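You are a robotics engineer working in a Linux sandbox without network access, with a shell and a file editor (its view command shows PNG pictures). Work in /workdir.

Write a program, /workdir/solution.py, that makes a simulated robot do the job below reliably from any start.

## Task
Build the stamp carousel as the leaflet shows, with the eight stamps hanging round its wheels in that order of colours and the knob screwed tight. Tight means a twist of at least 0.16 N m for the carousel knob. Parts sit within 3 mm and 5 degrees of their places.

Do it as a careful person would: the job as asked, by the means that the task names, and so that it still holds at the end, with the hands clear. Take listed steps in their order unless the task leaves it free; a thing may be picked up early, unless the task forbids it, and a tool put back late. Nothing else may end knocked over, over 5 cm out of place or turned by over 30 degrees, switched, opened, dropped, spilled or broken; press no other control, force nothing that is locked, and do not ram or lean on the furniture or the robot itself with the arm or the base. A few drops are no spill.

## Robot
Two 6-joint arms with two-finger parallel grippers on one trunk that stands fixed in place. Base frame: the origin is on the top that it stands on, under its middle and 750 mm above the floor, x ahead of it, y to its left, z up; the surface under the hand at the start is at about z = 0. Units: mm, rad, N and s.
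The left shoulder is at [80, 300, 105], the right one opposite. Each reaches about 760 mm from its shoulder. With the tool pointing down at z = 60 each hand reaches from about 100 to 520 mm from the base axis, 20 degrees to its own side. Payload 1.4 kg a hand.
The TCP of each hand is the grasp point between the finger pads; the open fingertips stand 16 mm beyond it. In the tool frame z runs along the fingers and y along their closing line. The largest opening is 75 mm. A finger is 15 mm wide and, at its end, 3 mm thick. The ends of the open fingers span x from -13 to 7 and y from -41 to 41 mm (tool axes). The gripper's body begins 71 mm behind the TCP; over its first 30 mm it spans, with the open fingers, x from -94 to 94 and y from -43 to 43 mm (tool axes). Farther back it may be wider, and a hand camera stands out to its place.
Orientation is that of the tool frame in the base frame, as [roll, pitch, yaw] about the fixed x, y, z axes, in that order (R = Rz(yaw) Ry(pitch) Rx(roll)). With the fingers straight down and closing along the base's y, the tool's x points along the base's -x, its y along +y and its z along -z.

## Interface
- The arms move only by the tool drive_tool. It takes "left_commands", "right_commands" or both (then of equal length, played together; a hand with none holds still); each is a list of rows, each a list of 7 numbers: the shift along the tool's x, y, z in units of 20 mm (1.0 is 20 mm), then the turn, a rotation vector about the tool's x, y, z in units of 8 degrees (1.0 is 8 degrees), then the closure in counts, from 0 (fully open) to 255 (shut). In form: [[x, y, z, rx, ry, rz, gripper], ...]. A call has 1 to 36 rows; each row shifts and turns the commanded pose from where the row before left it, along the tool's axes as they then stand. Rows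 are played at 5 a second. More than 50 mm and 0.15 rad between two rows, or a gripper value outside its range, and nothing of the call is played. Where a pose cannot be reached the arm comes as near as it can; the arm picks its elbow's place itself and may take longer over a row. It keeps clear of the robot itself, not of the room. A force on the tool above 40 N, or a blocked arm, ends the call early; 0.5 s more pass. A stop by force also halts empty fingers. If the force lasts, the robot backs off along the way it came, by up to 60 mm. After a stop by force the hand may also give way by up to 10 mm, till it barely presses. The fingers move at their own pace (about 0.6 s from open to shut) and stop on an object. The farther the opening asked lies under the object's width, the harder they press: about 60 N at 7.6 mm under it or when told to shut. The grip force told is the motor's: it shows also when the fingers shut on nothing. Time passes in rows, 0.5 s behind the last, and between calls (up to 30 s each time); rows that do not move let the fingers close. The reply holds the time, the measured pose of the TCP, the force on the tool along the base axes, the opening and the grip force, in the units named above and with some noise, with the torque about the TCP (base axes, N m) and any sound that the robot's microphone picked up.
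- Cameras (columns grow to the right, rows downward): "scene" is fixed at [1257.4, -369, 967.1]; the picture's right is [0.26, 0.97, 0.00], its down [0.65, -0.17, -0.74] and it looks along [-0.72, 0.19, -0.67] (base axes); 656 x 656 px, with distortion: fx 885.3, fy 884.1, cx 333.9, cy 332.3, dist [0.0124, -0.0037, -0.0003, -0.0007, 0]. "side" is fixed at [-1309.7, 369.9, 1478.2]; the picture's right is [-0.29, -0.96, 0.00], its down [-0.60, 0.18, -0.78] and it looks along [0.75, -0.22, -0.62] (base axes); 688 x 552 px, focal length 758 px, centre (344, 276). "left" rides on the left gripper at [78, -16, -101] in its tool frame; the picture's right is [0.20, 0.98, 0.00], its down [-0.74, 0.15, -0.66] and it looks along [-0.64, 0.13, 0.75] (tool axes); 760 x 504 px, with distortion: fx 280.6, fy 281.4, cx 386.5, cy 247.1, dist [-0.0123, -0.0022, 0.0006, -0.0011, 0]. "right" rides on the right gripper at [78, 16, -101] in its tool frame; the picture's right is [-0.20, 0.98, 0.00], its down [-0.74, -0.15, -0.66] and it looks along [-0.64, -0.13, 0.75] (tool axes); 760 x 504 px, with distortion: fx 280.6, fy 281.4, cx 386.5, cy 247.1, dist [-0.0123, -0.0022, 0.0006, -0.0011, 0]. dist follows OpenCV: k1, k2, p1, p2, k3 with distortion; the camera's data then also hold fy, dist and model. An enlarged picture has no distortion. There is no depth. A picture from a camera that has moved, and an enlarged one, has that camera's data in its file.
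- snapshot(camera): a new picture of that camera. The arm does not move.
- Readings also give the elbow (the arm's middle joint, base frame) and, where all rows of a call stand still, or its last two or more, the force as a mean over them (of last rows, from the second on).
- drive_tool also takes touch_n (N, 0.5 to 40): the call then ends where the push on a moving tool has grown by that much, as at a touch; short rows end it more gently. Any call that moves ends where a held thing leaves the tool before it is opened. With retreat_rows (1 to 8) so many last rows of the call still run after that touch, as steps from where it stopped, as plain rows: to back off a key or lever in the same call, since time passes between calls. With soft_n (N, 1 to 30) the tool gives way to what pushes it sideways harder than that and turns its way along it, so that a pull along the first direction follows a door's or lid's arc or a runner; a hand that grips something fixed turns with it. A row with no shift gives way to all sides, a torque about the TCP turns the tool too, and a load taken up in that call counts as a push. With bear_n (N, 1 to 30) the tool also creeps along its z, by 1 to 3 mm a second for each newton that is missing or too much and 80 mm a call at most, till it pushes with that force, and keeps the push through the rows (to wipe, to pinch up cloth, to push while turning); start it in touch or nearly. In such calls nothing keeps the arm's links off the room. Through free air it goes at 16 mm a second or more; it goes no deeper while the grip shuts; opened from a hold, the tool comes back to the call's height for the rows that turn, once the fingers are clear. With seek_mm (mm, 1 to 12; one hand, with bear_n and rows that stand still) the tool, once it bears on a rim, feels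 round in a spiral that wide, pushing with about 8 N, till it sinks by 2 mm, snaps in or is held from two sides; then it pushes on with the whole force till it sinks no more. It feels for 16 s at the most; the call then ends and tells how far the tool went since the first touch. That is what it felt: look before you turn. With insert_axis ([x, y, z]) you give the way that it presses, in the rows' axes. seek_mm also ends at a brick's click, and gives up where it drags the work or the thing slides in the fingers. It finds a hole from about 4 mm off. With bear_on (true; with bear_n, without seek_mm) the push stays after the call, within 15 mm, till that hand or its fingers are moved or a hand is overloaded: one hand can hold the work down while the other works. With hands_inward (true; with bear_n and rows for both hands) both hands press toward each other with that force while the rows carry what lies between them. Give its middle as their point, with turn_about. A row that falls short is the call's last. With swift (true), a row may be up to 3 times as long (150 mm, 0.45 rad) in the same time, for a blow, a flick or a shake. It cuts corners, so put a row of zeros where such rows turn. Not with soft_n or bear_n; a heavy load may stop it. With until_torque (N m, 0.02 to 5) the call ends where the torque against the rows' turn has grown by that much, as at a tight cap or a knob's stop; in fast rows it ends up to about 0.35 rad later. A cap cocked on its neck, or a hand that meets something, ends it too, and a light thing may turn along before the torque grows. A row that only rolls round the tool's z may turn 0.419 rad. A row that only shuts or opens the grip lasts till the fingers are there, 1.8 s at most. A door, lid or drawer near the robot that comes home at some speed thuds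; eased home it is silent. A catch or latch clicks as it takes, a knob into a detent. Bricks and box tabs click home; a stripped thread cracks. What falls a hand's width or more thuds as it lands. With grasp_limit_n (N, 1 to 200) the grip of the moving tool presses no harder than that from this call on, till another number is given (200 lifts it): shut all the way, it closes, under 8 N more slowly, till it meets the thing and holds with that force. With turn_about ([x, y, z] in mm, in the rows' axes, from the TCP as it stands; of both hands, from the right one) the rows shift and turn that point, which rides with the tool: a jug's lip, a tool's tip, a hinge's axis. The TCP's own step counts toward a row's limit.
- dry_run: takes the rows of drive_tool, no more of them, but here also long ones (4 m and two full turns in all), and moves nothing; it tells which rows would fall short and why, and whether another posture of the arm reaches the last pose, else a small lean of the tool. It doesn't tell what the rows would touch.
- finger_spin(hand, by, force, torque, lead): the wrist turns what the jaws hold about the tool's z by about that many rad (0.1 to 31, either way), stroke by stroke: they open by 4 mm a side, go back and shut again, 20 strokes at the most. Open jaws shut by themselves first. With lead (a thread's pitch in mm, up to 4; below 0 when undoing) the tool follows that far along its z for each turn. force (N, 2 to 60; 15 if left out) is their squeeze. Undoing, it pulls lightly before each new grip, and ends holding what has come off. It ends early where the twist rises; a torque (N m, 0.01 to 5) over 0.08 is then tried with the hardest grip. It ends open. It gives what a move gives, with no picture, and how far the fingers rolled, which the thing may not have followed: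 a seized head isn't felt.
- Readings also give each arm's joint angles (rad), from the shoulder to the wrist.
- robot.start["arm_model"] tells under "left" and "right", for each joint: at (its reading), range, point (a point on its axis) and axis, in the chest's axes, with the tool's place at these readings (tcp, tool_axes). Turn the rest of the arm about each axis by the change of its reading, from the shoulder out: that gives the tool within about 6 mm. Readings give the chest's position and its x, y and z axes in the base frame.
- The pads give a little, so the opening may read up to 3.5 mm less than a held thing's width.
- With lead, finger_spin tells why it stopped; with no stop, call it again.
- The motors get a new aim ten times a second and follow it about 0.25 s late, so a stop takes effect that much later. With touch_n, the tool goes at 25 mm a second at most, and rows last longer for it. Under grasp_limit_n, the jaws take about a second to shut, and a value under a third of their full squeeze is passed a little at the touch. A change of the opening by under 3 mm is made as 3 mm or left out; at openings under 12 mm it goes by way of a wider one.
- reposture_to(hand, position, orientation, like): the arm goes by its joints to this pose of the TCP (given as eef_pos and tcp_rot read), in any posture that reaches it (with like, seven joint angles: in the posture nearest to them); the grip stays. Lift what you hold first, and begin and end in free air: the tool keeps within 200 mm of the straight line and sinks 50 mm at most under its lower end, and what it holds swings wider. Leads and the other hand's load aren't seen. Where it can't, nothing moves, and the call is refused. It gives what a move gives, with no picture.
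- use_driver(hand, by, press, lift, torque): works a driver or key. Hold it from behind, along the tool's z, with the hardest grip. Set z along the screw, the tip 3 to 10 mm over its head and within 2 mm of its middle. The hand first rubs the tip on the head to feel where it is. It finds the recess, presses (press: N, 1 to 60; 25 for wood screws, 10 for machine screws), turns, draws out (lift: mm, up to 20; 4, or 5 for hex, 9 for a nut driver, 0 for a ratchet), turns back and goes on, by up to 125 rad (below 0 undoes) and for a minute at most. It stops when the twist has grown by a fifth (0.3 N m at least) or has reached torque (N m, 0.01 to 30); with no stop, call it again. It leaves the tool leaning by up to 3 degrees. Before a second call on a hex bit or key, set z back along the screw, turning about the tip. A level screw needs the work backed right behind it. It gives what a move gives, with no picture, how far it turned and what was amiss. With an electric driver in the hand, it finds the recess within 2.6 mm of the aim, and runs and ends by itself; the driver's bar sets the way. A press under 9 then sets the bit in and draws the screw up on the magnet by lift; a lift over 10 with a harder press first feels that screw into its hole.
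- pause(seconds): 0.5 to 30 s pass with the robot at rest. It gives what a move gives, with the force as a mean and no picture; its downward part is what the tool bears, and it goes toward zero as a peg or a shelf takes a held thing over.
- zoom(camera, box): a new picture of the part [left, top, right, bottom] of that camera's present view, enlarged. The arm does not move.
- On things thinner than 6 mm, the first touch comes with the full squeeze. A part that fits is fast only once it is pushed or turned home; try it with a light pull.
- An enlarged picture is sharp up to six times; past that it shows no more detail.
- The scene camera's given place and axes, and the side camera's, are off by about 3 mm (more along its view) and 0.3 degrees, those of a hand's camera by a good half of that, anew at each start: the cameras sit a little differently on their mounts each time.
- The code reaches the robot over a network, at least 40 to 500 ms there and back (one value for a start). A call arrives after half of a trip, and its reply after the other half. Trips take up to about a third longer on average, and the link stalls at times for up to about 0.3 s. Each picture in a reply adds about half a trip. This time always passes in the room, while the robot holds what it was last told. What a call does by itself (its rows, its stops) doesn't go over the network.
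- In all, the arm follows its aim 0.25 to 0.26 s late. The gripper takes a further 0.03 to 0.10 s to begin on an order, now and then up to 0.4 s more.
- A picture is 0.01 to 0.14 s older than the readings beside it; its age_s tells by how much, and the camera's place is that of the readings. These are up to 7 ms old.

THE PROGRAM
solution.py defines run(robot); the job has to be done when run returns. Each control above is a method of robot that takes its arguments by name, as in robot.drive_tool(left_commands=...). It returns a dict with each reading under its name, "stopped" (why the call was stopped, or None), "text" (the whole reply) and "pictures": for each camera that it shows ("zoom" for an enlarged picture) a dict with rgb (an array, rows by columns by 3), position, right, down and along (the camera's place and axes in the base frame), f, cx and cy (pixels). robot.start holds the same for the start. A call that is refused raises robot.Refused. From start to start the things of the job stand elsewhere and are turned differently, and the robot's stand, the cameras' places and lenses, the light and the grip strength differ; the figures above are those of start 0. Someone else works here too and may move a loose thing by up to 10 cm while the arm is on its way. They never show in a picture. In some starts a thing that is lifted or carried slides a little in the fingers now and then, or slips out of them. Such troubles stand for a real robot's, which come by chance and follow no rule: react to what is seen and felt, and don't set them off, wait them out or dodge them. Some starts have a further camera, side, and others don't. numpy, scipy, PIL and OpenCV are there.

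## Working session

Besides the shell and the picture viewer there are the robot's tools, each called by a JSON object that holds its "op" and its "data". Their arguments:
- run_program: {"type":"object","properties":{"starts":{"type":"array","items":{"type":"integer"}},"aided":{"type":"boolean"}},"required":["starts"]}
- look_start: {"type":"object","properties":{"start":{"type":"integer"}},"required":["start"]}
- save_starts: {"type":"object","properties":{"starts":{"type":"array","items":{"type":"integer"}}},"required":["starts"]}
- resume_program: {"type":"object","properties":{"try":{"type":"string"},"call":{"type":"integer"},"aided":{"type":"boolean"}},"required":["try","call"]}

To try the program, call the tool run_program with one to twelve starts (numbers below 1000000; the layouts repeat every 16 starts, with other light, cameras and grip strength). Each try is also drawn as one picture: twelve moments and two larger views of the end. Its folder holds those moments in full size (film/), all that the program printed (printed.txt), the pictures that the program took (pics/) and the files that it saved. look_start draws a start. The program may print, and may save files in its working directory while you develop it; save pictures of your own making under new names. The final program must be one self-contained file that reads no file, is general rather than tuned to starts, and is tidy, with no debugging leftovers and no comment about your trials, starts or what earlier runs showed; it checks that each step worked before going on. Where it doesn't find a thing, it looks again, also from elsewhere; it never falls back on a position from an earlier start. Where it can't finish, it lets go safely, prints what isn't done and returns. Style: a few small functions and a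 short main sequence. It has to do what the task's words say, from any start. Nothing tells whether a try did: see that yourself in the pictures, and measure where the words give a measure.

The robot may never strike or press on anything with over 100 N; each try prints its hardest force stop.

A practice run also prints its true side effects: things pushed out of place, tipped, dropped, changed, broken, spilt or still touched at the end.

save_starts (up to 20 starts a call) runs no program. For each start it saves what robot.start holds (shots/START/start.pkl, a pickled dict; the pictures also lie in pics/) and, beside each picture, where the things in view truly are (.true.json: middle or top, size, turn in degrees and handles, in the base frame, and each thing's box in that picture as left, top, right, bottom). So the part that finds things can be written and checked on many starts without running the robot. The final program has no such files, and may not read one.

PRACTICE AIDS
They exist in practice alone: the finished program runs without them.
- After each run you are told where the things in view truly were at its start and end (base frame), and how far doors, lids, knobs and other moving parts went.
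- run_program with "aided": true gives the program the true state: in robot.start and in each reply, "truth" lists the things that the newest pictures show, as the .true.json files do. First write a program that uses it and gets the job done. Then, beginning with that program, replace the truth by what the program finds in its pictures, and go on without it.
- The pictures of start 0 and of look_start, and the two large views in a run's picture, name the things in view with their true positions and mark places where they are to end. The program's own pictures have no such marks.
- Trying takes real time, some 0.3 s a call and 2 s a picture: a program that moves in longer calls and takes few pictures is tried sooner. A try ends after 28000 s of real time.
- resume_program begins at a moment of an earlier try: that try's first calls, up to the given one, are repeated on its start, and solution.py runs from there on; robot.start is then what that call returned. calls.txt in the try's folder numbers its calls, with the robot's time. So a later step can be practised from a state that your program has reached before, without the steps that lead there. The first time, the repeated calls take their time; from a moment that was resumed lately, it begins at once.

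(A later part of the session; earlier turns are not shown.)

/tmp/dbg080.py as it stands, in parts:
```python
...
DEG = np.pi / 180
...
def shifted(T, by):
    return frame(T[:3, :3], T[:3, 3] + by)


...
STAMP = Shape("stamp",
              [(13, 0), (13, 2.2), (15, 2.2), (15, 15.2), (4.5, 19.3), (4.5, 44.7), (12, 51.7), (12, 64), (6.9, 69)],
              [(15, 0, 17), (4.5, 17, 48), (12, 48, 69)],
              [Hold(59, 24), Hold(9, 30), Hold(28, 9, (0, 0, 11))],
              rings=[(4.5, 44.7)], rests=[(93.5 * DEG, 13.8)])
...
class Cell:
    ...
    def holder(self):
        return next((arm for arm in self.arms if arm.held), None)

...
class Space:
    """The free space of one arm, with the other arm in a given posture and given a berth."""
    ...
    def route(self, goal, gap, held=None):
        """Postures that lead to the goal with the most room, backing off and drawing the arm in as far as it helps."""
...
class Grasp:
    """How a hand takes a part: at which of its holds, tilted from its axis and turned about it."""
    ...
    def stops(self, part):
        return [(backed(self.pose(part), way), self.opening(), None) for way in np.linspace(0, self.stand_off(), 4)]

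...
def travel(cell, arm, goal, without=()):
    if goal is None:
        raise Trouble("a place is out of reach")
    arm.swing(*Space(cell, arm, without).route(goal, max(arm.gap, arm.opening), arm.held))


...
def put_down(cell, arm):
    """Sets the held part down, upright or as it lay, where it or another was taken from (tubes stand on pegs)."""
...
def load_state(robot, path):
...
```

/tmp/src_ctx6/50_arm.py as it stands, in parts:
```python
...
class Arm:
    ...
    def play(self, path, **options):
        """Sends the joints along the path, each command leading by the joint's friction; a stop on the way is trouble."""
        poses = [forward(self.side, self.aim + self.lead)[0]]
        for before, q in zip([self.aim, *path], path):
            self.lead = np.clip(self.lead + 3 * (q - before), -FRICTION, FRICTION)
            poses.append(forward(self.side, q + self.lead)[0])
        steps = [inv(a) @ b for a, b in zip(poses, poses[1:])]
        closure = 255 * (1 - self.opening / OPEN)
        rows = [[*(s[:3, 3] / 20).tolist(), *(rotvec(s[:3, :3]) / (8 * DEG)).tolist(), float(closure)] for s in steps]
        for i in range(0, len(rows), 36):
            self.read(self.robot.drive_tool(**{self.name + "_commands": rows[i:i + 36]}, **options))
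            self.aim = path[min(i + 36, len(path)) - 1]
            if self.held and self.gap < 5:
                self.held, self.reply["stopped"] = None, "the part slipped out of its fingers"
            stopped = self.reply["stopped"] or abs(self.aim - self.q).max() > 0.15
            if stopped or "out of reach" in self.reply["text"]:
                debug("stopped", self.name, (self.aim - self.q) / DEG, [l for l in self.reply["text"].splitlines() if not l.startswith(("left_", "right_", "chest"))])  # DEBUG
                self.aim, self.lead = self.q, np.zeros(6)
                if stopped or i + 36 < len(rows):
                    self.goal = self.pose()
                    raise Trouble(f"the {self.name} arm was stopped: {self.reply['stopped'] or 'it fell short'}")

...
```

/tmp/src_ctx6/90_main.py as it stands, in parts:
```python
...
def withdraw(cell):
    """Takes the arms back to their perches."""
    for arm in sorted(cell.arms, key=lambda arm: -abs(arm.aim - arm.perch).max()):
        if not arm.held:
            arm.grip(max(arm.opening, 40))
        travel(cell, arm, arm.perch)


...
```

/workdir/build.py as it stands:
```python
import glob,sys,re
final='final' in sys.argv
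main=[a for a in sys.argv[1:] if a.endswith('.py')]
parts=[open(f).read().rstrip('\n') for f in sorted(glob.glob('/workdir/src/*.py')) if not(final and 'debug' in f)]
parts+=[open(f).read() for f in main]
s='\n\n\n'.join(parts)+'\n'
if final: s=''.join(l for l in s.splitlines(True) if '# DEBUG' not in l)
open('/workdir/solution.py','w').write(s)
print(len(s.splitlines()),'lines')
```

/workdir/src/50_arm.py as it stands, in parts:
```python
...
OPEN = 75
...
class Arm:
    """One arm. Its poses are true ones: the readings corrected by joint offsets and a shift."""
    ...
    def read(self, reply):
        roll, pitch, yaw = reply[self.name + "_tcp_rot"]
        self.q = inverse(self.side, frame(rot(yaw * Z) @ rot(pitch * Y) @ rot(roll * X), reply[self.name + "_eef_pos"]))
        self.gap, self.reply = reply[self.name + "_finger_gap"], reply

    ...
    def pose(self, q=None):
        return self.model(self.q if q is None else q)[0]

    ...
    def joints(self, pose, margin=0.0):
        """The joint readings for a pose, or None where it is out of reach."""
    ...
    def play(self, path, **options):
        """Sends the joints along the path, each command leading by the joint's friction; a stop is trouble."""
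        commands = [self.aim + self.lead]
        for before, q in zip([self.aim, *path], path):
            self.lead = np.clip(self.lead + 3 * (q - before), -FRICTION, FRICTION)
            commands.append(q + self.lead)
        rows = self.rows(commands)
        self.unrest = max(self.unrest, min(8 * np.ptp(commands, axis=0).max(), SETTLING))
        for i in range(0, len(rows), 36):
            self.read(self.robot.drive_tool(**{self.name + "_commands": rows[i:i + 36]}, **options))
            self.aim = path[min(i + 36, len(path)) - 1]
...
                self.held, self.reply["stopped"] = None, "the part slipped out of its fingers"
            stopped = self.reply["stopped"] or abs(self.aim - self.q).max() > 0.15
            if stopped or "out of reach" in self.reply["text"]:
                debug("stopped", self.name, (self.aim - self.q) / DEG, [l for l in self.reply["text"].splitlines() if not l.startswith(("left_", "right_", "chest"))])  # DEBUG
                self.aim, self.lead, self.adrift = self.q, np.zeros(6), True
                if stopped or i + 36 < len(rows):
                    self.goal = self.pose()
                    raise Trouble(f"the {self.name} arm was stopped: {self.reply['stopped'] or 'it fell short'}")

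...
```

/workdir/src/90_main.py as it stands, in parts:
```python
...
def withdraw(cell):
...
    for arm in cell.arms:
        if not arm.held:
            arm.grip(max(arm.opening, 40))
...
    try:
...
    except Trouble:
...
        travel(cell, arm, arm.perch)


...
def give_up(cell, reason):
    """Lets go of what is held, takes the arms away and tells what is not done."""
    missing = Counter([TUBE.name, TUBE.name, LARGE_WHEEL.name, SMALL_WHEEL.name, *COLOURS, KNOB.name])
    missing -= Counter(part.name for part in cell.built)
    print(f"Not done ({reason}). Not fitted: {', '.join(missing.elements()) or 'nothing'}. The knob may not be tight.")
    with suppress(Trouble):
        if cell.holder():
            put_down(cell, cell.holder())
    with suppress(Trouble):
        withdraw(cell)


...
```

```bash
cd /workdir && cat src/85_knob.py; sed -n 1300,1345p runs/079_start11020/debug.txt | cut -c1-200; cat dev/mem1.py | head -30
```

```text
# ---------------------------------------------------------------- the knob

KNOB_CAUGHT, KNOB_SEATED = 178.7, 172.5     # its heights when the thread has just taken it, and when it is home
TIGHT = 0.25                                # N m; with a margin for the torque reading


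def catch_thread(cell, arm, place):
    """Sets the knob on the rod and turns it with a light push, each time a little aside, till the thread takes it."""
    turn = turn_at(arm, place)

    def over(height, twirl, aside=0):
        return shifted(spun(place.at(ROD_TOP + height), turn + twirl * place.twirl), aside) @ inv(arm.held.pose)

    def sunk(reach=1.5):
        measure(cell, arm, place.at(ROD_TOP)[:3, 3], reach)
        debug("over the thread", apply(inv(place.at(ROD_TOP)), arm.load()[0].at(0)), (inv(place.at(0)) @ arm.load()[0].pose)[:2, 2] / DEG, arm.reply[arm.name + "_ft_force"])  # DEBUG
        *aside, height = apply(inv(place.seat()), arm.load()[0].at(0))
        return height < 1 and norm(aside) < 2

    travel(cell, arm, arm.joints(over(25, 0)))
    with arm.way_out(over(25, 0)):
        sunk(4)
        for attempt in range(10):
            aside = 0.4 * np.sqrt(attempt) * level(2.4 * attempt)
            arm.creep(over(5, 0), step=8, tolerance=3)
            for height in (4, 2):
                arm.creep(over(height, 1, aside), tolerance=0.6)
                sunk()
            for step, twirl in enumerate(np.linspace(0.9, -1, 12), 1):
                arm.glide(over(KNOB_CAUGHT - ROD_TOP, twirl, aside), np.array([0.8, 0.8, 0.2]))
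                if step % 3 == 0 and sunk():
                    return replace(let_go(arm), pose=place.seat())
        raise Trouble("the knob does not take the thread")


def widest_stroke(cell, knob):
    """The grasps, 10 degrees apart, along the widest clockwise stroke that an arm can make round the knob."""
    strokes = []

    def easy(space, grasp):
        q = grasp.arm.joints(grasp.pose(knob), 0.13)
        return q is not None and q[2] > 58 * DEG and space.cost([(grasp.pose(knob), grasp.opening(), None)]) < 25

    for arm, tilt in product(cell.arms, np.arange(25, 51, 5) * DEG):
        space = Space(cell, arm, [knob, cell.built[0]], (arm.other.perch, OPEN))
        facing = bearing(knob.at(0) - shoulder_axis(arm.side)) - bearing(knob.pose[:, 0])
        grasps = [Grasp(arm, KNOB.holds[0], tilt, facing - turn) for turn in np.arange(-90, 91, 10) * DEG]
        for free, run in groupby(grasps, lambda grasp: easy(space, grasp)):
            run = list(run)
            if free and np.isfinite(space.cost([(backed(run[len(run) // 2].pose(knob), 50), OPEN, None)])):
                strokes.append(run)
    if not strokes:
        raise Trouble("the knob is out of reach")
    return max(strokes, key=lambda run: len(run) - 8 * run[0].tilt)


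def wind(arm, knob, grasps, up=-1):
    """Takes the hand round the knob through the grasps, pressing down a little; yields the torque against each step.

    Only the height is corrected on the way: sideways the hand gives way to the knob, so as not to drag the carousel.
    """
    for grasp in grasps:
        arm.glide(shifted(grasp.pose(knob), up * Z), 0.3 * Z)
        debug("  w", up, arm.opening, "miss", arm.miss(), "cmd", (arm.pose(arm.aim) - arm.goal)[:3, 3], "F", arm.reply[arm.name + "_ft_force"])  # DEBUG
        yield arm.reply[arm.name + "_ft_torque"][2]


def swing_round(arm, knob, grasps):
    """Takes the open hand round the knob, high enough to pass over the stamps."""
    arm.glide(shifted(arm.goal, 6 * Z))
    list(wind(arm, knob, grasps, up=6))


def knob_height(cell, arm, knob):
    """Looks how far down the rod the knob has got."""
    rod = OnRod(cell, 0)
    height = apply(inv(rod.seat()), measure(cell, arm, knob.middle(), 1.5, [knob])[0].at(0))[2]
    knob.pose = rod.at(height)
    return height


def turn_home(cell, stroke, knob):
    """Makes strokes till two in a row meet the twist that is asked for; squeezes harder where the fingers only slip."""
    arm, squeeze, tight, heights = stroke[0].arm, stroke[0].hold.squeeze, 0, []
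    arm.creep(stroke[0].pose(knob), tolerance=1)
    friction = list(wind(arm, knob, stroke[1:]))
    for _ in range(500 // len(stroke)):
        swing_round(arm, knob, stroke[-3::-4])
        arm.creep(stroke[0].pose(knob), tolerance=1)
        heights.append(knob_height(cell, arm, knob))
        debug("knob height", len(heights), heights[-1], squeeze, tight)  # DEBUG
        if tight and heights[-1] > KNOB_SEATED + 2.5:
            raise Trouble("the knob is stiff before it is home")
        if tight == 2:
            return
        if len(heights) > 6 and heights[-1] > heights[-7] - 0.5:
            squeeze = min(squeeze + 4, 55)
        arm.touch_up(stroke[0].pose(knob))
        arm.grip(0, squeeze)
        twists = (torque - idle for torque, idle in zip(wind(arm, knob, stroke[1:]), friction))
        twists = (debug("     twist", t) or t for t in twists)  # DEBUG
        tight = tight + 1 if any(t >= TIGHT for t in twists) else 0
        arm.grip(stroke[0].opening())
    raise Trouble("the knob does not get tight")


def screw_down(cell):
    """Brings the open fingers round the knob, turns it home and takes the hand away."""
    knob, = cell.fitted(KNOB.name)
    stroke = widest_stroke(cell, knob)
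    arm, middle = stroke[0].arm, len(stroke) // 2
    debug("stroke", arm.name, stroke[0].tilt / DEG, len(stroke))  # DEBUG
    arm.opening = stroke[0].opening()
    travel(cell, arm, arm.joints(backed(stroke[middle].pose(knob), 50)))
    measure(cell, arm, knob.middle(), 4)
    exits = stroke[middle].pose(knob), arm.goal
    with arm.way_out(*exits, opening=arm.opening):
        arm.creep(stroke[middle].pose(knob), step=10, tolerance=1.5)
        swing_round(arm, knob, stroke[middle::-3])
        turn_home(cell, stroke, knob)
    swing_round(arm, knob, stroke[:middle:2] + [stroke[middle]])
    arm.glide(backed(arm.goal, 50))
    travel(cell, arm, arm.perch)
    straighten(cell)
   CHECK knob 0.94 0.88 [-0.02  0.15  0.13] [-0.27  0.25 -0.  ]
knob height 20 173.19 25 1
  w -1 0 miss [ 0.84 -1.92 -1.05] cmd [-1.78  5.32 -1.09] F [1.1, -0.4, 0.4]
     twist 0.28
  w 6 44 miss [-1.33 -0.01  0.22] cmd [-1.78  5.32 -0.75] F [0.2, -1.3, -0.5]
  w 6 44 miss [-1.21 -0.67  0.11] cmd [-1.78  5.32 -0.68] F [-0.6, 0.3, -0.4]
  w 6 44 miss [-0.67 -0.27  0.08] cmd [-1.78  5.32 -0.65] F [-1.3, -0.9, -1.8]
  crept 2 2 [ 0.39 -0.01 -0.49]
measure right [0.83 0.79 0.   0.  ] [0.14] [0.01] [ -6.    2.1 -13.7   0.9  -0.2  -1.7] [-0.2  0.4 -0.4  0.  -0.   0. ]
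   truth 
   CHECK knob 0.92 0.88 [ 0.05 -0.17 -0.43] [-0.22  0.37 -0.  ]
knob height 21 172.38 25 2
  w 6 44 miss [-0.86 -1.29  3.39] cmd [-2.7   5.44 -0.99] F [1.0, 0.4, 0.6]
  w 6 44 miss [-1.02 -0.67 -1.03] cmd [-2.7   5.44  0.03] F [1.5, 0.6, 0.3]
  w 6 44 miss [-1.2  -0.05 -0.63] cmd [-2.7   5.44 -0.28] F [0.3, -0.8, 0.2]
  w 6 44 miss [-0.46 -0.36 -0.37] cmd [-2.71  5.44 -0.47] F [0.7, -1.2, 0.2]
route right 1 53.95
stopped right [ 9.53 -0.56  1.3  -1.08  7.85  7.3 ] ['time: 2030.5', "right joints allow a turn about the tool's z of: [2.094, -2.443]"]
TROUBLE the right arm was stopped: it fell short 1424
=== state trouble3 call 1424 time 1311.5 2030.5 real 3049
route right 1 81.58
route left 1 80.4
carousel [0 4 0] 0.7
measure left [0.78 0.79 0.   0.  ] [-0.3] [-0.59] [-1.2 -3.1 -0.6  0.2  1.1  0.9] [-2.3  5.3 -8.2  1.6  0.5 -0. ]
   truth 
   CHECK black 0.56 0.97 [ 2.54 -1.98 -1.27] [-0.24  0.02 -0.05]
   CHECK yellow 0.86 0.97 [ 1.17 -1.3  -0.98] [ 0.58 -0.42 -0.07]
   CHECK blue 0.84 0.94 [ 1.37 -0.79 -0.77] [-0.46 -0.26 -0.05]
   CHECK red 1.0 0.0 [ 1.72 -1.04 -0.79] [-0.17  0.29 -0.04]
   CHECK green 0.87 0.89 [ 0.21 -0.88 -0.67] [-0.64 -0.14 -0.05]
   CHECK purple 0.81 0.79 [ 1.06 -2.07 -0.55] [-0.03 -0.77 -0.12]
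   CHECK white 0.83 0.75 [ 1.06 -0.9  -0.13] [-0.28  0.1  -0.1 ]
   CHECK orange 0.84 0.83 [ 1.25 -0.9  -0.72] [-0.1   0.82 -0.08]
   CHECK knob 0.88 0.91 [ 1.25 -1.17 -0.4 ] [0.23 0.65 0.02]
route left 1 80.4
route right 1 87.81
measure right [0.78 0.8  0.   0.  ] [0.98] [0.98] [ 0.6 -3.1 -7.9  1.5  0.5 -1. ] [ 2.6 -7.7  0.   0.3  1.1  0. ]
   truth 
   CHECK black 0.96 0.56 [ 1.74 -0.24 -0.9 ] [-0.28  0.14 -0.09]
   CHECK yellow 0.96 0.85 [ 0.47  0.52 -0.53] [ 0.52 -0.28 -0.11]
   CHECK blue 0.88 0.89 [ 0.73  0.78 -0.47] [-0.79 -0.49 -0.08]
   CHECK red 0.12 1.0 [ 1.1   0.48 -0.63] [-0.09  0.45 -0.09]
   CHECK green 0.88 0.86 [-0.41  0.92 -0.15] [-0.76 -0.05 -0.08]
   CHECK purple 0.9 0.85 [ 0.48 -0.21 -0.2 ] [-0.1  -0.58 -0.17]
   CHECK white 0.8 0.82 [0.5  1.02 0.08] [-0.31  0.24 -0.16]
   CHECK orange 0.93 0.83 [ 0.55  0.87 -0.54] [-0.23  0.87 -0.16]
from off import *
import resource,time
rss('imports'); out,place=pickle.load(open('/tmp/mem.pkl','rb')); t=time.time()
taken=[View(p,T,*b,np.inf) for p,T,b in out]; rss('views')
built=[Part(FOOT,frame(p=place),'foot')]; loose=[]
for v in taken: fit_foot(v,built[0]); v.fields={}
rss('foot')
views=[copy(v) for v in taken]
for v in views: v.cover(np.vstack([p.cylinders() for p in built]))
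for shape,count in ((LARGE_WHEEL, 1), (SMALL_WHEEL, 1), (STAMP, 8), (TUBE, 2), (KNOB, 1)):
    loose+=find_parts(views,shape,count,built+loose); rss(shape.name)
print(time.time()-t,[round(float(p.score),3) for p in loose],np.sum([p.middle() for p in loose]))
```

```bash
cd /workdir && python3 - <<'EOF'
import sys
sys.path.insert(0, 'dev')
def edit(path, *pairs):
    s = open(path).read()
    for old, new in pairs:
        assert s.count(old) == 1, (path, old, s.count(old))
        s = s.replace(old, new)
    open(path, 'w').write(s)
edit('src/50_arm.py', ("""            if self.held and self.gap < 5:
""", """            if self.held and (self.gap < 5 or "left the tool" in (self.reply["stopped"] or "")):
"""))
edit('src/90_main.py', ('''    """Takes the arms back to their perches."""
    for arm in sorted(cell.arms, key=lambda arm: -abs(arm.aim - arm.perch).max()):
        if not arm.held:
            arm.grip(max(arm.opening, 40))
        travel(cell, arm, arm.perch)
''', '''    """Takes the arms back to their perches; one that has no free way lets the other go first."""
    for arm in cell.arms:
        if not arm.held:
            arm.grip(max(arm.opening, 40))
    first, second = sorted(cell.arms, key=lambda arm: -abs(arm.aim - arm.perch).max())
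    try:
        Space(cell, first).route(first.perch, max(first.gap, first.opening), first.held)
    except Trouble:
        first, second = second, first
    for arm in (first, second):
        travel(cell, arm, arm.perch)
'''), ('''            put_down(cell, cell.holder())
        withdraw(cell)
''', '''            put_down(cell, cell.holder())
    with suppress(Trouble):
        withdraw(cell)
'''))
EOF
python3 build.py >/dev/null && cp solution.py /tmp/dbg080.py && python3 build.py final && python3 dev/undef.py | tail -2 && cp solution.py /tmp/solution_080.py && cp solution.py dev/solution_080.txt && diff /tmp/solution_077.py solution.py
cat > /tmp/stuck2.py <<'EOF'
import os, sys
os.chdir('/tmp')
exec(open('/tmp/dbg080.py').read())
log = []
def swing(self, *stops):
    self.q = self.aim = stops[-1]; log.append(self.name)
def grip(self, opening, force=None):
    self.opening = self.gap = opening
Arm.swing, Arm.grip = swing, grip
for up in (5, 25):
    cell = load_state(None, '/workdir/runs/079_start11020/state_03.pkl')
    left, right = cell.arms
    black = next(p for p in cell.loose if p.name == 'black')
    g = Grasp(right, STAMP.holds[0], 50 * DEG, 70 * DEG)
    left.q = left.aim = left.away; left.gap = left.opening = OPEN
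    right.q = right.aim = right.joints(shifted(g.pose(black), up * Z)); right.gap = right.opening = 0; right.held = None
    log.clear(); withdraw(cell); print(up, log, [bool(np.allclose(a.aim, a.perch)) for a in cell.arms])
    log.clear(); withdraw(cell); print('again', log)
EOF
timeout 100 python3 /tmp/stuck2.py; grep -h -B1 -A8 "TROUBLE.*left the tool" runs/0[5-7]*/debug.txt | cut -c1-150 | grep -v "^route\|truth" | head -30
```

```text
2127 lines
undefined set()
unused {'run'}
915c915
<             if self.held and self.gap < 5:
---
>             if self.held and (self.gap < 5 or "left the tool" in (self.reply["stopped"] or "")):
2063,2064c2063,2064
<     """Takes the arms back to their perches."""
<     for arm in sorted(cell.arms, key=lambda arm: -abs(arm.aim - arm.perch).max()):
---
>     """Takes the arms back to their perches; one that has no free way lets the other go first."""
>     for arm in cell.arms:
2066a2067,2072
>     first, second = sorted(cell.arms, key=lambda arm: -abs(arm.aim - arm.perch).max())
>     try:
>         Space(cell, first).route(first.perch, max(first.gap, first.opening), first.held)
>     except Trouble:
>         first, second = second, first
>     for arm in (first, second):
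2109a2116
>     with suppress(Trouble):
5 ['right', 'left'] [True, True]
again ['left', 'right']
25 ['right', 'left'] [True, True]
again ['left', 'right']
stopped left [-0.66 -2.68 -7.43  9.77 -0.34 -0.59] ['time: 222.0', "left joints allow a turn about the tool's z of: [2.443, -1.745]", 'stopped in row 
TROUBLE the left arm was stopped: stopped in row 3 (left hand): the held thing left the tool; the commanded pose is now the measured one 133
=== state trouble0 call 133 time 222.0 180.3 real 319
stopped left [ 0.02  0.45 -0.32  0.25 -0.6  -0.36] ['time: 225.5', "left joints allow a turn about the tool's z of: [1.222, -1.222]"]
TROUBLE the left arm was stopped: the part slipped out of its fingers 134
=== state trouble1 call 134 time 225.5 180.3 real 321
carousel [-4  0  0] 1.61
--
stopped left [ 0.17 -0.3   0.05 -0.11  0.5   0.25] ['time: 272.8', "left joints allow a turn about the tool's z of: [1.92, -2.269]", 'stopped in row 3
TROUBLE the left arm was stopped: stopped in row 3 (left hand): the held thing left the tool; the commanded pose is now the measured one 145
=== state trouble1 call 145 time 272.8 242.8 real 382
stopped left [-0.84  0.19  0.22  0.28 -0.48 -0.46] ['time: 277.8', "left joints allow a turn about the tool's z of: [2.269, -2.094]"]
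TROUBLE the left arm was stopped: the part slipped out of its fingers 146
=== state trouble2 call 146 time 277.8 242.8 real 387
carousel [0 0 0] 1.68
--
stopped left [ 12.76  12.8    4.64 -13.67  19.59 -52.24] ['time: 748.5', "left joints allow a turn about the tool's z of: [3.142, -1.222]", 'stopped i
TROUBLE the left arm was stopped: stopped in row 11 (left hand): the held thing left the tool; the commanded pose is now the measured one 411
=== state trouble0 call 411 time 748.5 669.9 real 1334
stopped left [ 0.18  0.31 -0.04  0.13  0.33  0.13] ['time: 751.6', "left joints allow a turn about the tool's z of: [2.094, -2.094]"]
TROUBLE the left arm was stopped: the part slipped out of its fingers 412
=== state trouble1 call 412 time 751.6 669.9 real 1336
   drift left [ 0.58  0.83 -0.73]
```

{"op": "run_program", "data": {"starts": [11030,11031,11032,11033,11034,11035,11036,11037,11038,11039]}}

```text
start 11030: the program ran to its end; ended at 1941 s after 1289 calls; force stops 0; side effects: none; picture: runs/080_start11030/film.png
truly, at the start (base frame, mm): carousel foot middle [351.0, -51.0, 91.0], turned -57.0 degrees; spacer tube middle [112.0, 69.0, 36.0], turned -108.0 degrees; large stamp wheel middle [235.0, 173.0, 19.0], turned -37.0 degrees; urgent stamp middle [440.0, -224.0, 43.0], turned -49.0 degrees; shipped stamp middle [89.0, 116.0, 43.0], turned -91.0 degrees; checked stamp middle [434.0, -316.0, 43.0], turned -49.0 degrees; draft stamp middle [173.0, 67.0, 43.0], turned -45.0 degrees; void stamp middle [154.0, -4.0, 43.0], turned 127.0 degrees; spacer tube middle [502.0, -342.0, 36.0], turned -49.0 degrees; small stamp wheel middle [615.0, -166.0, 19.0], turned -140.0 degrees; filed stamp middle [219.0, 21.0, 43.0], turned -45.0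 degrees; received stamp middle [391.0, -266.0, 43.0], turned -49.0 degrees; export stamp middle [483.0, -273.0, 43.0], turned -49.0 degrees; carousel knob middle [666.0, -312.0, 12.0], turned -117.0 degrees; right stamp board middle [517.0, -244.0, 12.0], turned -49.0 degrees; tape roll middle [403.0, 382.0, 24.0], turned -135.0 degrees
truly, at the end (base frame, mm): carousel foot middle [350.0, -51.0, 91.0], turned -57.0 degrees; spacer tube middle [350.0, -51.0, 46.0], turned -151.0 degrees; large stamp wheel middle [351.0, -51.0, 84.0], turned -106.0 degrees; urgent stamp middle [300.0, -37.0, 65.0], turned -14.0 degrees; shipped stamp middle [321.0, -95.0, 65.0], turned -158.0 degrees; checked stamp middle [383.0, -92.0, 65.0], turned -18.0 degrees; draft stamp middle [399.0, -33.0, 65.0], turned -82.0 degrees; void stamp middle [348.0, 1.0, 65.0], turned 122.0 degrees; spacer tube middle [351.0, -51.0, 123.0], turned -1.0 degrees; small stamp wheel middle [351.0, -51.0, 161.0], turned -97.0 degrees; filed stamp middle [312.0, -46.0, 142.0], turned -18.0 degrees; received stamp middle [365.0, -86.0, 142.0], turned 24.0 degrees; export stamp middle [373.0, -21.0, 142.0], turned -16.0 degrees; carousel knob middle [350.0, -51.0, 185.0], turned 151.0 degrees; left stamp board middle [205.0, 99.0, 12.0], turned -45.0 degrees; tape roll middle [403.0, 382.0, 24.0], turned -135.0 degrees
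Trouble: a part is not where it was
The carousel is built and its knob is tight.

start 11031: the program ran to its end; ended at 1912 s after 1308 calls; force stops 0; side effects: none; picture: runs/080_start11031/film.png
truly, at the start (base frame, mm): carousel foot middle [313.0, -4.0, 91.0], turned -94.0 degrees; spacer tube middle [241.0, 269.0, 36.0], turned 99.0 degrees; large stamp wheel middle [388.0, 184.0, 19.0], turned 2.0 degrees; urgent stamp middle [437.0, -314.0, 43.0], turned -133.0 degrees; shipped stamp middle [205.0, 160.0, 43.0], turned -90.0 degrees; checked stamp middle [193.0, -268.0, 43.0], turned -80.0 degrees; draft stamp middle [255.0, 318.0, 43.0], turned 26.0 degrees; void stamp middle [85.0, 167.0, 14.0], turned 78.0 degrees; spacer tube middle [391.0, -307.0, 36.0], turned 17.0 degrees; small stamp wheel middle [398.0, -189.0, 19.0], turned -148.0 degrees; filed stamp middle [270.0, 160.0, 43.0], turned -90.0 degrees; received stamp middle [181.0, -204.0, 43.0], turned -80.0 degrees; export stamp middle [257.0, -256.0, 43.0], turned -80.0 degrees; carousel knob middle [329.0, -316.0, 20.0], turned -80.0 degrees; left stamp board middle [315.0, 225.0, 12.0], turned -90.0 degrees; right stamp board middle [301.0, -248.0, 12.0], turned -80.0 degrees
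truly, at the end (base frame, mm): carousel foot middle [313.0, -4.0, 91.0], turned -94.0 degrees; spacer tube middle [314.0, -4.0, 123.0], turned 86.0 degrees; large stamp wheel middle [314.0, -3.0, 84.0], turned -30.0 degrees; urgent stamp middle [288.0, -49.0, 65.0], turned -74.0 degrees; shipped stamp middle [349.0, -44.0, 65.0], turned -82.0 degrees; checked stamp middle [362.0, 17.0, 65.0], turned -100.0 degrees; draft stamp middle [309.0, 47.0, 65.0], turned -89.0 degrees; void stamp middle [263.0, 7.0, 65.0], turned 111.0 degrees; spacer tube middle [314.0, -4.0, 46.0], turned 59.0 degrees; small stamp wheel middle [314.0, -4.0, 161.0], turned -150.0 degrees; filed stamp middle [294.0, -37.0, 142.0], turned -88.0 degrees; received stamp middle [353.0, -4.0, 142.0], turned -34.0 degrees; export stamp middle [294.0, 30.0, 142.0], turned -60.0 degrees; carousel knob middle [313.0, -4.0, 185.0], turned -23.0 degrees; right stamp board middle [301.0, -248.0, 12.0], turned -80.0 degrees; left stamp board middle [315.0, 225.0, 12.0], turned -90.0 degrees
The carousel is built and its knob is tight.

start 11032: the program ran to its end; ended at 1744 s after 1263 calls; force stops 0; side effects: none; picture: runs/080_start11032/film.png
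truly, at the start (base frame, mm): carousel foot middle [365.0, -43.0, 91.0], turned -67.0 degrees; spacer tube middle [125.0, 53.0, 36.0], turned 66.0 degrees; large stamp wheel middle [251.0, 179.0, 19.0], turned -59.0 degrees; urgent stamp middle [449.0, -210.0, 43.0], turned -39.0 degrees; shipped stamp middle [144.0, 2.0, 43.0], turned -86.0 degrees; checked stamp middle [459.0, -302.0, 43.0], turned -39.0 degrees; draft stamp middle [173.0, 67.0, 43.0], turned -45.0 degrees; void stamp middle [36.0, 169.0, 14.0], turned -137.0 degrees; spacer tube middle [615.0, -220.0, 36.0], turned 168.0 degrees; small stamp wheel middle [581.0, -114.0, 19.0], turned -123.0 degrees; filed stamp middle [205.0, -16.0, 43.0], turned 75.0 degrees; received stamp middle [409.0, -261.0, 43.0], turned -39.0 degrees; export stamp middle [500.0, -251.0, 43.0], turned -39.0 degrees; carousel knob middle [696.0, -257.0, 12.0], turned 54.0 degrees; tape roll middle [403.0, 382.0, 24.0], turned -135.0 degrees; right stamp board middle [528.0, -216.0, 12.0], turned -39.0 degrees
truly, at the end (base frame, mm): carousel foot middle [366.0, -43.0, 91.0], turned -68.0 degrees; spacer tube middle [366.0, -44.0, 46.0], turned 38.0 degrees; large stamp wheel middle [366.0, -43.0, 84.0], turned -106.0 degrees; urgent stamp middle [398.0, -85.0, 65.0], turned 22.0 degrees; shipped stamp middle [416.0, -25.0, 65.0], turned -104.0 degrees; checked stamp middle [364.0, 10.0, 65.0], turned -32.0 degrees; draft stamp middle [316.0, -29.0, 65.0], turned -62.0 degrees; void stamp middle [337.0, -86.0, 65.0], turned -45.0 degrees; spacer tube middle [366.0, -43.0, 123.0], turned -168.0 degrees; small stamp wheel middle [366.0, -43.0, 161.0], turned -83.0 degrees; filed stamp middle [389.0, -74.0, 142.0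], turned 93.0 degrees; received stamp middle [381.0, -7.0, 142.0], turned 11.0 degrees; export stamp middle [327.0, -48.0, 142.0], turned -27.0 degrees; carousel knob middle [366.0, -43.0, 185.0], turned 98.0 degrees; left stamp board middle [205.0, 99.0, 12.0], turned -45.0 degrees; tape roll middle [403.0, 382.0, 24.0], turned -135.0 degrees
The carousel is built and its knob is tight.

start 11033: the program ran to its end; ended at 1990 s after 1333 calls; force stops 0; side effects: none; picture: runs/080_start11033/film.png
truly, at the start (base frame, mm): carousel foot middle [324.0, 116.0, 91.0], turned -80.0 degrees; spacer tube middle [202.0, 434.0, 28.0], turned 103.0 degrees; large stamp wheel middle [393.0, 308.0, 19.0], turned -93.0 degrees; urgent stamp middle [273.0, -106.0, 43.0], turned -86.0 degrees; shipped stamp middle [151.0, 260.0, 35.0], turned 127.0 degrees; checked stamp middle [213.0, -175.0, 43.0], turned -86.0 degrees; draft stamp middle [279.0, 314.0, 43.0], turned -93.0 degrees; void stamp middle [204.0, 338.0, 43.0], turned 137.0 degrees; spacer tube middle [252.0, -237.0, 36.0], turned -86.0 degrees; small stamp wheel middle [440.0, -204.0, 19.0], turned -5.0 degrees; filed stamp middle [236.0, 249.0, 43.0], turned 29.0 degrees; received stamp middle [463.0, -92.0, 43.0], turned 41.0 degrees; export stamp middle [366.0, -115.0, 43.0], turned 85.0 degrees; carousel knob middle [342.0, -239.0, 20.0], turned -86.0 degrees; left stamp board middle [324.0, 312.0, 12.0], turned -93.0 degrees; ballpoint pen middle [271.0, -320.0, 4.0], turned -172.0 degrees
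truly, at the end (base frame, mm): carousel foot middle [325.0, 115.0, 91.0], turned -80.0 degrees; spacer tube middle [325.0, 115.0, 123.0], turned -17.0 degrees; large stamp wheel middle [325.0, 115.0, 84.0], turned -149.0 degrees; urgent stamp middle [320.0, 63.0, 65.0], turned -61.0 degrees; shipped stamp middle [373.0, 95.0, 65.0], turned 96.0 degrees; checked stamp middle [359.0, 155.0, 65.0], turned -75.0 degrees; draft stamp middle [298.0, 160.0, 65.0], turned -171.0 degrees; void stamp middle [274.0, 103.0, 65.0], turned 114.0 degrees; spacer tube middle [325.0, 115.0, 46.0], turned -37.0 degrees; small stamp wheel middle [325.0, 115.0, 161.0], turned -7.0 degrees; filed stamp middle [320.0, 77.0, 142.0], turned 27.0 degrees; received stamp middle [360.0, 130.0, 142.0], turned 57.0 degrees; export stamp middle [293.0, 138.0, 142.0], turned 98.0 degrees; carousel knob middle [325.0, 115.0, 185.0], turned -44.0 degrees; left stamp board middle [324.0, 312.0, 12.0], turned -93.0 degrees; right stamp board middle [322.0, -168.0, 12.0], turned -86.0 degrees
Trouble: a part is not where it was
The carousel is built and its knob is tight.

start 11034: the program ran to its end; ended at 1923 s after 1244 calls; force stops 0; side effects: none; picture: runs/080_start11034/film.png
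truly, at the start (base frame, mm): carousel foot middle [378.0, 160.0, 91.0], turned -111.0 degrees; spacer tube middle [257.0, 502.0, 28.0], turned -107.0 degrees; large stamp wheel middle [424.0, 347.0, 19.0], turned 10.0 degrees; urgent stamp middle [291.0, -46.0, 43.0], turned -85.0 degrees; shipped stamp middle [135.0, 317.0, 14.0], turned 80.0 degrees; checked stamp middle [232.0, -115.0, 43.0], turned -85.0 degrees; draft stamp middle [264.0, 319.0, 43.0], turned -71.0 degrees; void stamp middle [307.0, 400.0, 43.0], turned 159.0 degrees; spacer tube middle [272.0, -177.0, 36.0], turned -85.0 degrees; small stamp wheel middle [441.0, -22.0, 19.0], turned -8.0 degrees; filed stamp middle [249.0, 386.0, 43.0], turned 7.0 degrees; received stamp middle [384.0, -132.0, 43.0], turned -17.0 degrees; export stamp middle [436.0, -197.0, 43.0], turned -71.0 degrees; carousel knob middle [466.0, -122.0, 20.0], turned -32.0 degrees; ballpoint pen middle [321.0, -270.0, 4.0], turned -172.0 degrees; left stamp board middle [365.0, 375.0, 12.0], turned -90.0 degrees
truly, at the end (base frame, mm): carousel foot middle [378.0, 159.0, 91.0], turned -111.0 degrees; spacer tube middle [378.0, 159.0, 123.0], turned -168.0 degrees; large stamp wheel middle [378.0, 159.0, 84.0], turned -36.0 degrees; urgent stamp middle [378.0, 211.0, 65.0], turned -79.0 degrees; shipped stamp middle [329.0, 174.0, 65.0], turned 51.0 degrees; checked stamp middle [348.0, 116.0, 65.0], turned -79.0 degrees; draft stamp middle [409.0, 116.0, 65.0], turned -133.0 degrees; void stamp middle [429.0, 175.0, 65.0], turned 164.0 degrees; spacer tube middle [378.0, 159.0, 46.0], turned -6.0 degrees; small stamp wheel middle [378.0, 159.0, 161.0], turned -61.0 degrees; filed stamp middle [379.0, 197.0, 142.0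], turned -103.0 degrees; received stamp middle [345.0, 141.0, 142.0], turned 15.0 degrees; export stamp middle [411.0, 139.0, 142.0], turned -47.0 degrees; carousel knob middle [378.0, 159.0, 185.0], turned 9.0 degrees; left stamp board middle [365.0, 375.0, 12.0], turned -90.0 degrees; right stamp board middle [342.0, -107.0, 12.0], turned -85.0 degrees
truly, parts that move: file cover turns from 0 (shut) to 178 (open) degrees: -0 at the start, -0 to -0 on the way, -0 at the end
The carousel is built and its knob is tight.

start 11035: the program ran to its end; ended at 2303 s after 1449 calls; force stops 0; side effects: none; picture: runs/080_start11035/film.png
truly, at the start (base frame, mm): carousel foot middle [358.0, 186.0, 91.0], turned 86.0 degrees; spacer tube middle [221.0, 371.0, 36.0], turned 80.0 degrees; large stamp wheel middle [442.0, 406.0, 19.0], turned -81.0 degrees; urgent stamp middle [479.0, -262.0, 14.0], turned -15.0 degrees; shipped stamp middle [296.0, 472.0, 43.0], turned 150.0 degrees; checked stamp middle [255.0, -95.0, 43.0], turned -90.0 degrees; draft stamp middle [275.0, 329.0, 43.0], turned 0.0 degrees; void stamp middle [259.0, 373.0, 43.0], turned -88.0 degrees; spacer tube middle [290.0, -160.0, 36.0], turned -90.0 degrees; small stamp wheel middle [490.0, -19.0, 19.0], turned 175.0 degrees; filed stamp middle [327.0, 310.0, 43.0], turned -88.0 degrees; received stamp middle [255.0, -30.0, 43.0], turned -90.0 degrees; export stamp middle [320.0, -95.0, 43.0], turned -90.0 degrees; carousel knob middle [453.0, -154.0, 20.0], turned 89.0 degrees; left stamp board middle [369.0, 377.0, 12.0], turned -88.0 degrees; ballpoint pen middle [321.0, -270.0, 4.0], turned -172.0 degrees
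truly, at the end (base frame, mm): carousel foot middle [358.0, 186.0, 91.0], turned 86.0 degrees; spacer tube middle [358.0, 186.0, 123.0], turned -179.0 degrees; large stamp wheel middle [359.0, 185.0, 84.0], turned -114.0 degrees; urgent stamp middle [409.0, 196.0, 65.0], turned -67.0 degrees; shipped stamp middle [364.0, 238.0, 65.0], turned 95.0 degrees; checked stamp middle [310.0, 207.0, 65.0], turned -58.0 degrees; draft stamp middle [323.0, 147.0, 65.0], turned -53.0 degrees; void stamp middle [385.0, 139.0, 65.0], turned 176.0 degrees; spacer tube middle [358.0, 186.0, 46.0], turned -50.0 degrees; small stamp wheel middle [359.0, 185.0, 161.0], turned -136.0 degrees; filed stamp middle [396.0, 195.0, 142.0], turned -110.0 degrees; received stamp middle [332.0, 213.0, 142.0], turned -50.0 degrees; export stamp middle [348.0, 149.0, 142.0], turned -72.0 degrees; carousel knob middle [358.0, 186.0, 185.0], turned 108.0 degrees; left stamp board middle [369.0, 377.0, 12.0], turned -88.0 degrees; ballpoint pen middle [321.0, -270.0, 4.0], turned -172.0 degrees
truly, parts that move: file cover turns from 0 (shut) to 178 (open) degrees: -0 at the start, -0 to -0 on the way, -0 at the end
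Trouble: the left arm was stopped: the part slipped out of its fingers
Trouble: the left arm was stopped: the part slipped out of its fingers
The carousel is built and its knob is tight.

start 11036: the program ran to its end; ended at 2045 s after 1319 calls; force stops 0; side effects: none; picture: runs/080_start11036/film.png
truly, at the start (base frame, mm): carousel foot middle [335.0, 8.0, 91.0], turned -80.0 degrees; spacer tube middle [200.0, 269.0, 36.0], turned -151.0 degrees; large stamp wheel middle [397.0, 184.0, 19.0], turned -98.0 degrees; urgent stamp middle [259.0, -163.0, 43.0], turned -90.0 degrees; shipped stamp middle [205.0, 160.0, 43.0], turned -90.0 degrees; checked stamp middle [450.0, -393.0, 14.0], turned -10.0 degrees; draft stamp middle [254.0, 247.0, 43.0], turned -155.0 degrees; void stamp middle [205.0, 225.0, 43.0], turned -90.0 degrees; spacer tube middle [228.0, -292.0, 36.0], turned -90.0 degrees; small stamp wheel middle [403.0, -214.0, 19.0], turned 8.0 degrees; filed stamp middle [270.0, 160.0, 43.0], turned -90.0 degrees; received stamp middle [194.0, -162.0, 43.0], turned -90.0 degrees; export stamp middle [258.0, -228.0, 43.0], turned -90.0 degrees; carousel knob middle [386.0, -380.0, 12.0], turned 32.0 degrees; left stamp board middle [315.0, 225.0, 12.0], turned -90.0 degrees; right stamp board middle [303.0, -228.0, 12.0], turned -90.0 degrees
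truly, at the end (base frame, mm): carousel foot middle [335.0, 8.0, 91.0], turned -81.0 degrees; spacer tube middle [335.0, 8.0, 123.0], turned -166.0 degrees; large stamp wheel middle [336.0, 8.0, 84.0], turned -85.0 degrees; urgent stamp middle [375.0, 42.0, 65.0], turned -69.0 degrees; shipped stamp middle [315.0, 56.0, 65.0], turned -124.0 degrees; checked stamp middle [283.0, 4.0, 65.0], turned -164.0 degrees; draft stamp middle [323.0, -43.0, 65.0], turned -167.0 degrees; void stamp middle [380.0, -19.0, 65.0], turned -110.0 degrees; spacer tube middle [335.0, 8.0, 46.0], turned -139.0 degrees; small stamp wheel middle [335.0, 8.0, 161.0], turned 12.0 degrees; filed stamp middle [364.0, 33.0, 142.0], turned -104.0 degrees; received stamp middle [299.0, 20.0, 142.0], turned -74.0 degrees; export stamp middle [343.0, -29.0, 142.0], turned -89.0 degrees; carousel knob middle [335.0, 8.0, 185.0], turned 103.0 degrees; right stamp board middle [303.0, -228.0, 12.0], turned -90.0 degrees; left stamp board middle [315.0, 225.0, 12.0], turned -90.0 degrees
The carousel is built and its knob is tight.

start 11037: the program ran to its end; ended at 1716 s after 1245 calls; force stops 0; side effects: none; picture: runs/080_start11037/film.png
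truly, at the start (base frame, mm): carousel foot middle [307.0, -75.0, 91.0], turned 132.0 degrees; spacer tube middle [103.0, 64.0, 36.0], turned -147.0 degrees; large stamp wheel middle [262.0, 156.0, 19.0], turned -42.0 degrees; urgent stamp middle [460.0, -219.0, 43.0], turned -45.0 degrees; shipped stamp middle [203.0, 63.0, 43.0], turned 88.0 degrees; checked stamp middle [460.0, -311.0, 43.0], turned -45.0 degrees; draft stamp middle [142.0, 96.0, 43.0], turned 136.0 degrees; void stamp middle [109.0, 8.0, 43.0], turned -126.0 degrees; spacer tube middle [643.0, -242.0, 36.0], turned -120.0 degrees; small stamp wheel middle [590.0, -133.0, 19.0], turned -108.0 degrees; filed stamp middle [130.0, -115.0, 14.0], turned -32.0 degrees; received stamp middle [414.0, -265.0, 43.0], turned -45.0 degrees; export stamp middle [506.0, -265.0, 43.0], turned -45.0 degrees; carousel knob middle [686.0, -271.0, 12.0], turned -109.0 degrees; tape roll middle [403.0, 382.0, 24.0], turned -135.0 degrees; right stamp board middle [537.0, -233.0, 12.0], turned -45.0 degrees
truly, at the end (base frame, mm): carousel foot middle [307.0, -75.0, 91.0], turned 132.0 degrees; spacer tube middle [307.0, -75.0, 46.0], turned -119.0 degrees; large stamp wheel middle [308.0, -75.0, 84.0], turned -94.0 degrees; urgent stamp middle [351.0, -48.0, 65.0], turned -31.0 degrees; shipped stamp middle [294.0, -24.0, 65.0], turned 93.0 degrees; checked stamp middle [256.0, -72.0, 65.0], turned -9.0 degrees; draft stamp middle [288.0, -124.0, 65.0], turned 79.0 degrees; void stamp middle [347.0, -109.0, 65.0], turned -138.0 degrees; spacer tube middle [308.0, -75.0, 123.0], turned -69.0 degrees; small stamp wheel middle [308.0, -75.0, 161.0], turned -118.0 degrees; filed stamp middle [339.0, -55.0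, 142.0], turned -137.0 degrees; received stamp middle [273.0, -57.0, 142.0], turned -41.0 degrees; export stamp middle [308.0, -113.0, 142.0], turned 28.0 degrees; carousel knob middle [307.0, -75.0, 185.0], turned -29.0 degrees; left stamp board middle [216.0, 105.0, 12.0], turned -42.0 degrees; tape roll middle [403.0, 382.0, 24.0], turned -135.0 degrees
The carousel is built and its knob is tight.

start 11038: the program ran to its end; ended at 2565 s after 1676 calls; force stops 0; side effects: none; picture: runs/080_start11038/film.png
truly, at the start (base frame, mm): carousel foot middle [352.0, -30.0, 91.0], turned 152.0 degrees; spacer tube middle [207.0, 7.0, 36.0], turned 174.0 degrees; large stamp wheel middle [246.0, 160.0, 19.0], turned -41.0 degrees; urgent stamp middle [435.0, -221.0, 43.0], turned -47.0 degrees; shipped stamp middle [152.0, 5.0, 43.0], turned -40.0 degrees; checked stamp middle [432.0, -313.0, 43.0], turned -47.0 degrees; draft stamp middle [120.0, 44.0, 43.0], turned -168.0 degrees; void stamp middle [104.0, -102.0, 14.0], turned 128.0 degrees; spacer tube middle [714.0, -230.0, 28.0], turned 139.0 degrees; small stamp wheel middle [570.0, -138.0, 19.0], turned 138.0 degrees; filed stamp middle [66.0, -61.0, 14.0], turned 132.0 degrees; received stamp middle [388.0, -265.0, 43.0], turned -47.0 degrees; export stamp middle [480.0, -268.0, 43.0], turned -47.0 degrees; carousel knob middle [589.0, -265.0, 20.0], turned -60.0 degrees; tape roll middle [403.0, 382.0, 24.0], turned -135.0 degrees; right stamp board middle [513.0, -237.0, 12.0], turned -47.0 degrees
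truly, at the end (base frame, mm): carousel foot middle [352.0, -30.0, 91.0], turned 151.0 degrees; spacer tube middle [352.0, -30.0, 46.0], turned 155.0 degrees; large stamp wheel middle [353.0, -30.0, 84.0], turned -84.0 degrees; urgent stamp middle [397.0, -56.0, 65.0], turned -7.0 degrees; shipped stamp middle [391.0, 5.0, 65.0], turned -25.0 degrees; checked stamp middle [331.0, 17.0, 65.0], turned -55.0 degrees; draft stamp middle [301.0, -36.0, 65.0], turned -155.0 degrees; void stamp middle [341.0, -81.0, 65.0], turned 179.0 degrees; spacer tube middle [353.0, -30.0, 123.0], turned 177.0 degrees; small stamp wheel middle [352.0, -31.0, 161.0], turned 178.0 degrees; filed stamp middle [386.0, -51.0, 142.0], turned 114.0 degrees; received stamp middle [354.0, 8.0, 142.0], turned 109.0 degrees; export stamp middle [318.0, -49.0, 142.0], turned -6.0 degrees; carousel knob middle [352.0, -30.0, 185.0], turned 4.0 degrees; left stamp board middle [201.0, 108.0, 12.0], turned -41.0 degrees; tape roll middle [403.0, 382.0, 24.0], turned -135.0 degrees
Trouble: the left arm was stopped: the part slipped out of its fingers
Trouble: the right arm was stopped: the part slipped out of its fingers
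Trouble: the right arm was stopped: the part slipped out of its fingers
Trouble: the left arm was stopped: the part slipped out of its fingers
The carousel is built and its knob is tight.

start 11039: the program ran to its end; ended at 1682 s after 1251 calls; force stops 0; side effects: none; picture: runs/080_start11039/film.png
truly, at the start (base frame, mm): carousel foot middle [336.0, -58.0, 91.0], turned -39.0 degrees; spacer tube middle [106.0, 92.0, 36.0], turned -45.0 degrees; large stamp wheel middle [253.0, 147.0, 19.0], turned -45.0 degrees; urgent stamp middle [444.0, -214.0, 43.0], turned -41.0 degrees; shipped stamp middle [159.0, 80.0, 43.0], turned 73.0 degrees; checked stamp middle [451.0, -306.0, 43.0], turned -41.0 degrees; draft stamp middle [216.0, 23.0, 43.0], turned -7.0 degrees; void stamp middle [117.0, 42.0, 43.0], turned -168.0 degrees; spacer tube middle [651.0, -290.0, 28.0], turned 77.0 degrees; small stamp wheel middle [606.0, -148.0, 19.0], turned 39.0 degrees; filed stamp middle [27.0, 157.0, 14.0], turned 55.0 degrees; received stamp middle [401.0, -263.0, 43.0], turned -41.0 degrees; export stamp middle [493.0, -257.0, 43.0], turned -41.0 degrees; carousel knob middle [587.0, -259.0, 20.0], turned -41.0 degrees; tape roll middle [403.0, 382.0, 24.0], turned -135.0 degrees; right stamp board middle [523.0, -223.0, 12.0], turned -41.0 degrees
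truly, at the end (base frame, mm): carousel foot middle [337.0, -59.0, 91.0], turned -40.0 degrees; spacer tube middle [337.0, -58.0, 46.0], turned -53.0 degrees; large stamp wheel middle [338.0, -59.0, 84.0], turned -76.0 degrees; urgent stamp middle [286.0, -72.0, 65.0], turned -20.0 degrees; shipped stamp middle [333.0, -111.0, 65.0], turned 30.0 degrees; checked stamp middle [385.0, -78.0, 65.0], turned 49.0 degrees; draft stamp middle [371.0, -19.0, 65.0], turned -6.0 degrees; void stamp middle [309.0, -14.0, 65.0], turned -128.0 degrees; spacer tube middle [337.0, -58.0, 123.0], turned 101.0 degrees; small stamp wheel middle [337.0, -58.0, 161.0], turned 41.0 degrees; filed stamp middle [299.0, -66.0, 142.0], turned 68.0 degrees; received stamp middle [362.0, -87.0, 142.0], turned -49.0 degrees; export stamp middle [349.0, -22.0, 142.0], turned -7.0 degrees; carousel knob middle [337.0, -59.0, 185.0], turned -11.0 degrees; left stamp board middle [205.0, 99.0, 12.0], turned -45.0 degrees; tape roll middle [403.0, 382.0, 24.0], turned -135.0 degrees
The carousel is built and its knob is tight.
```

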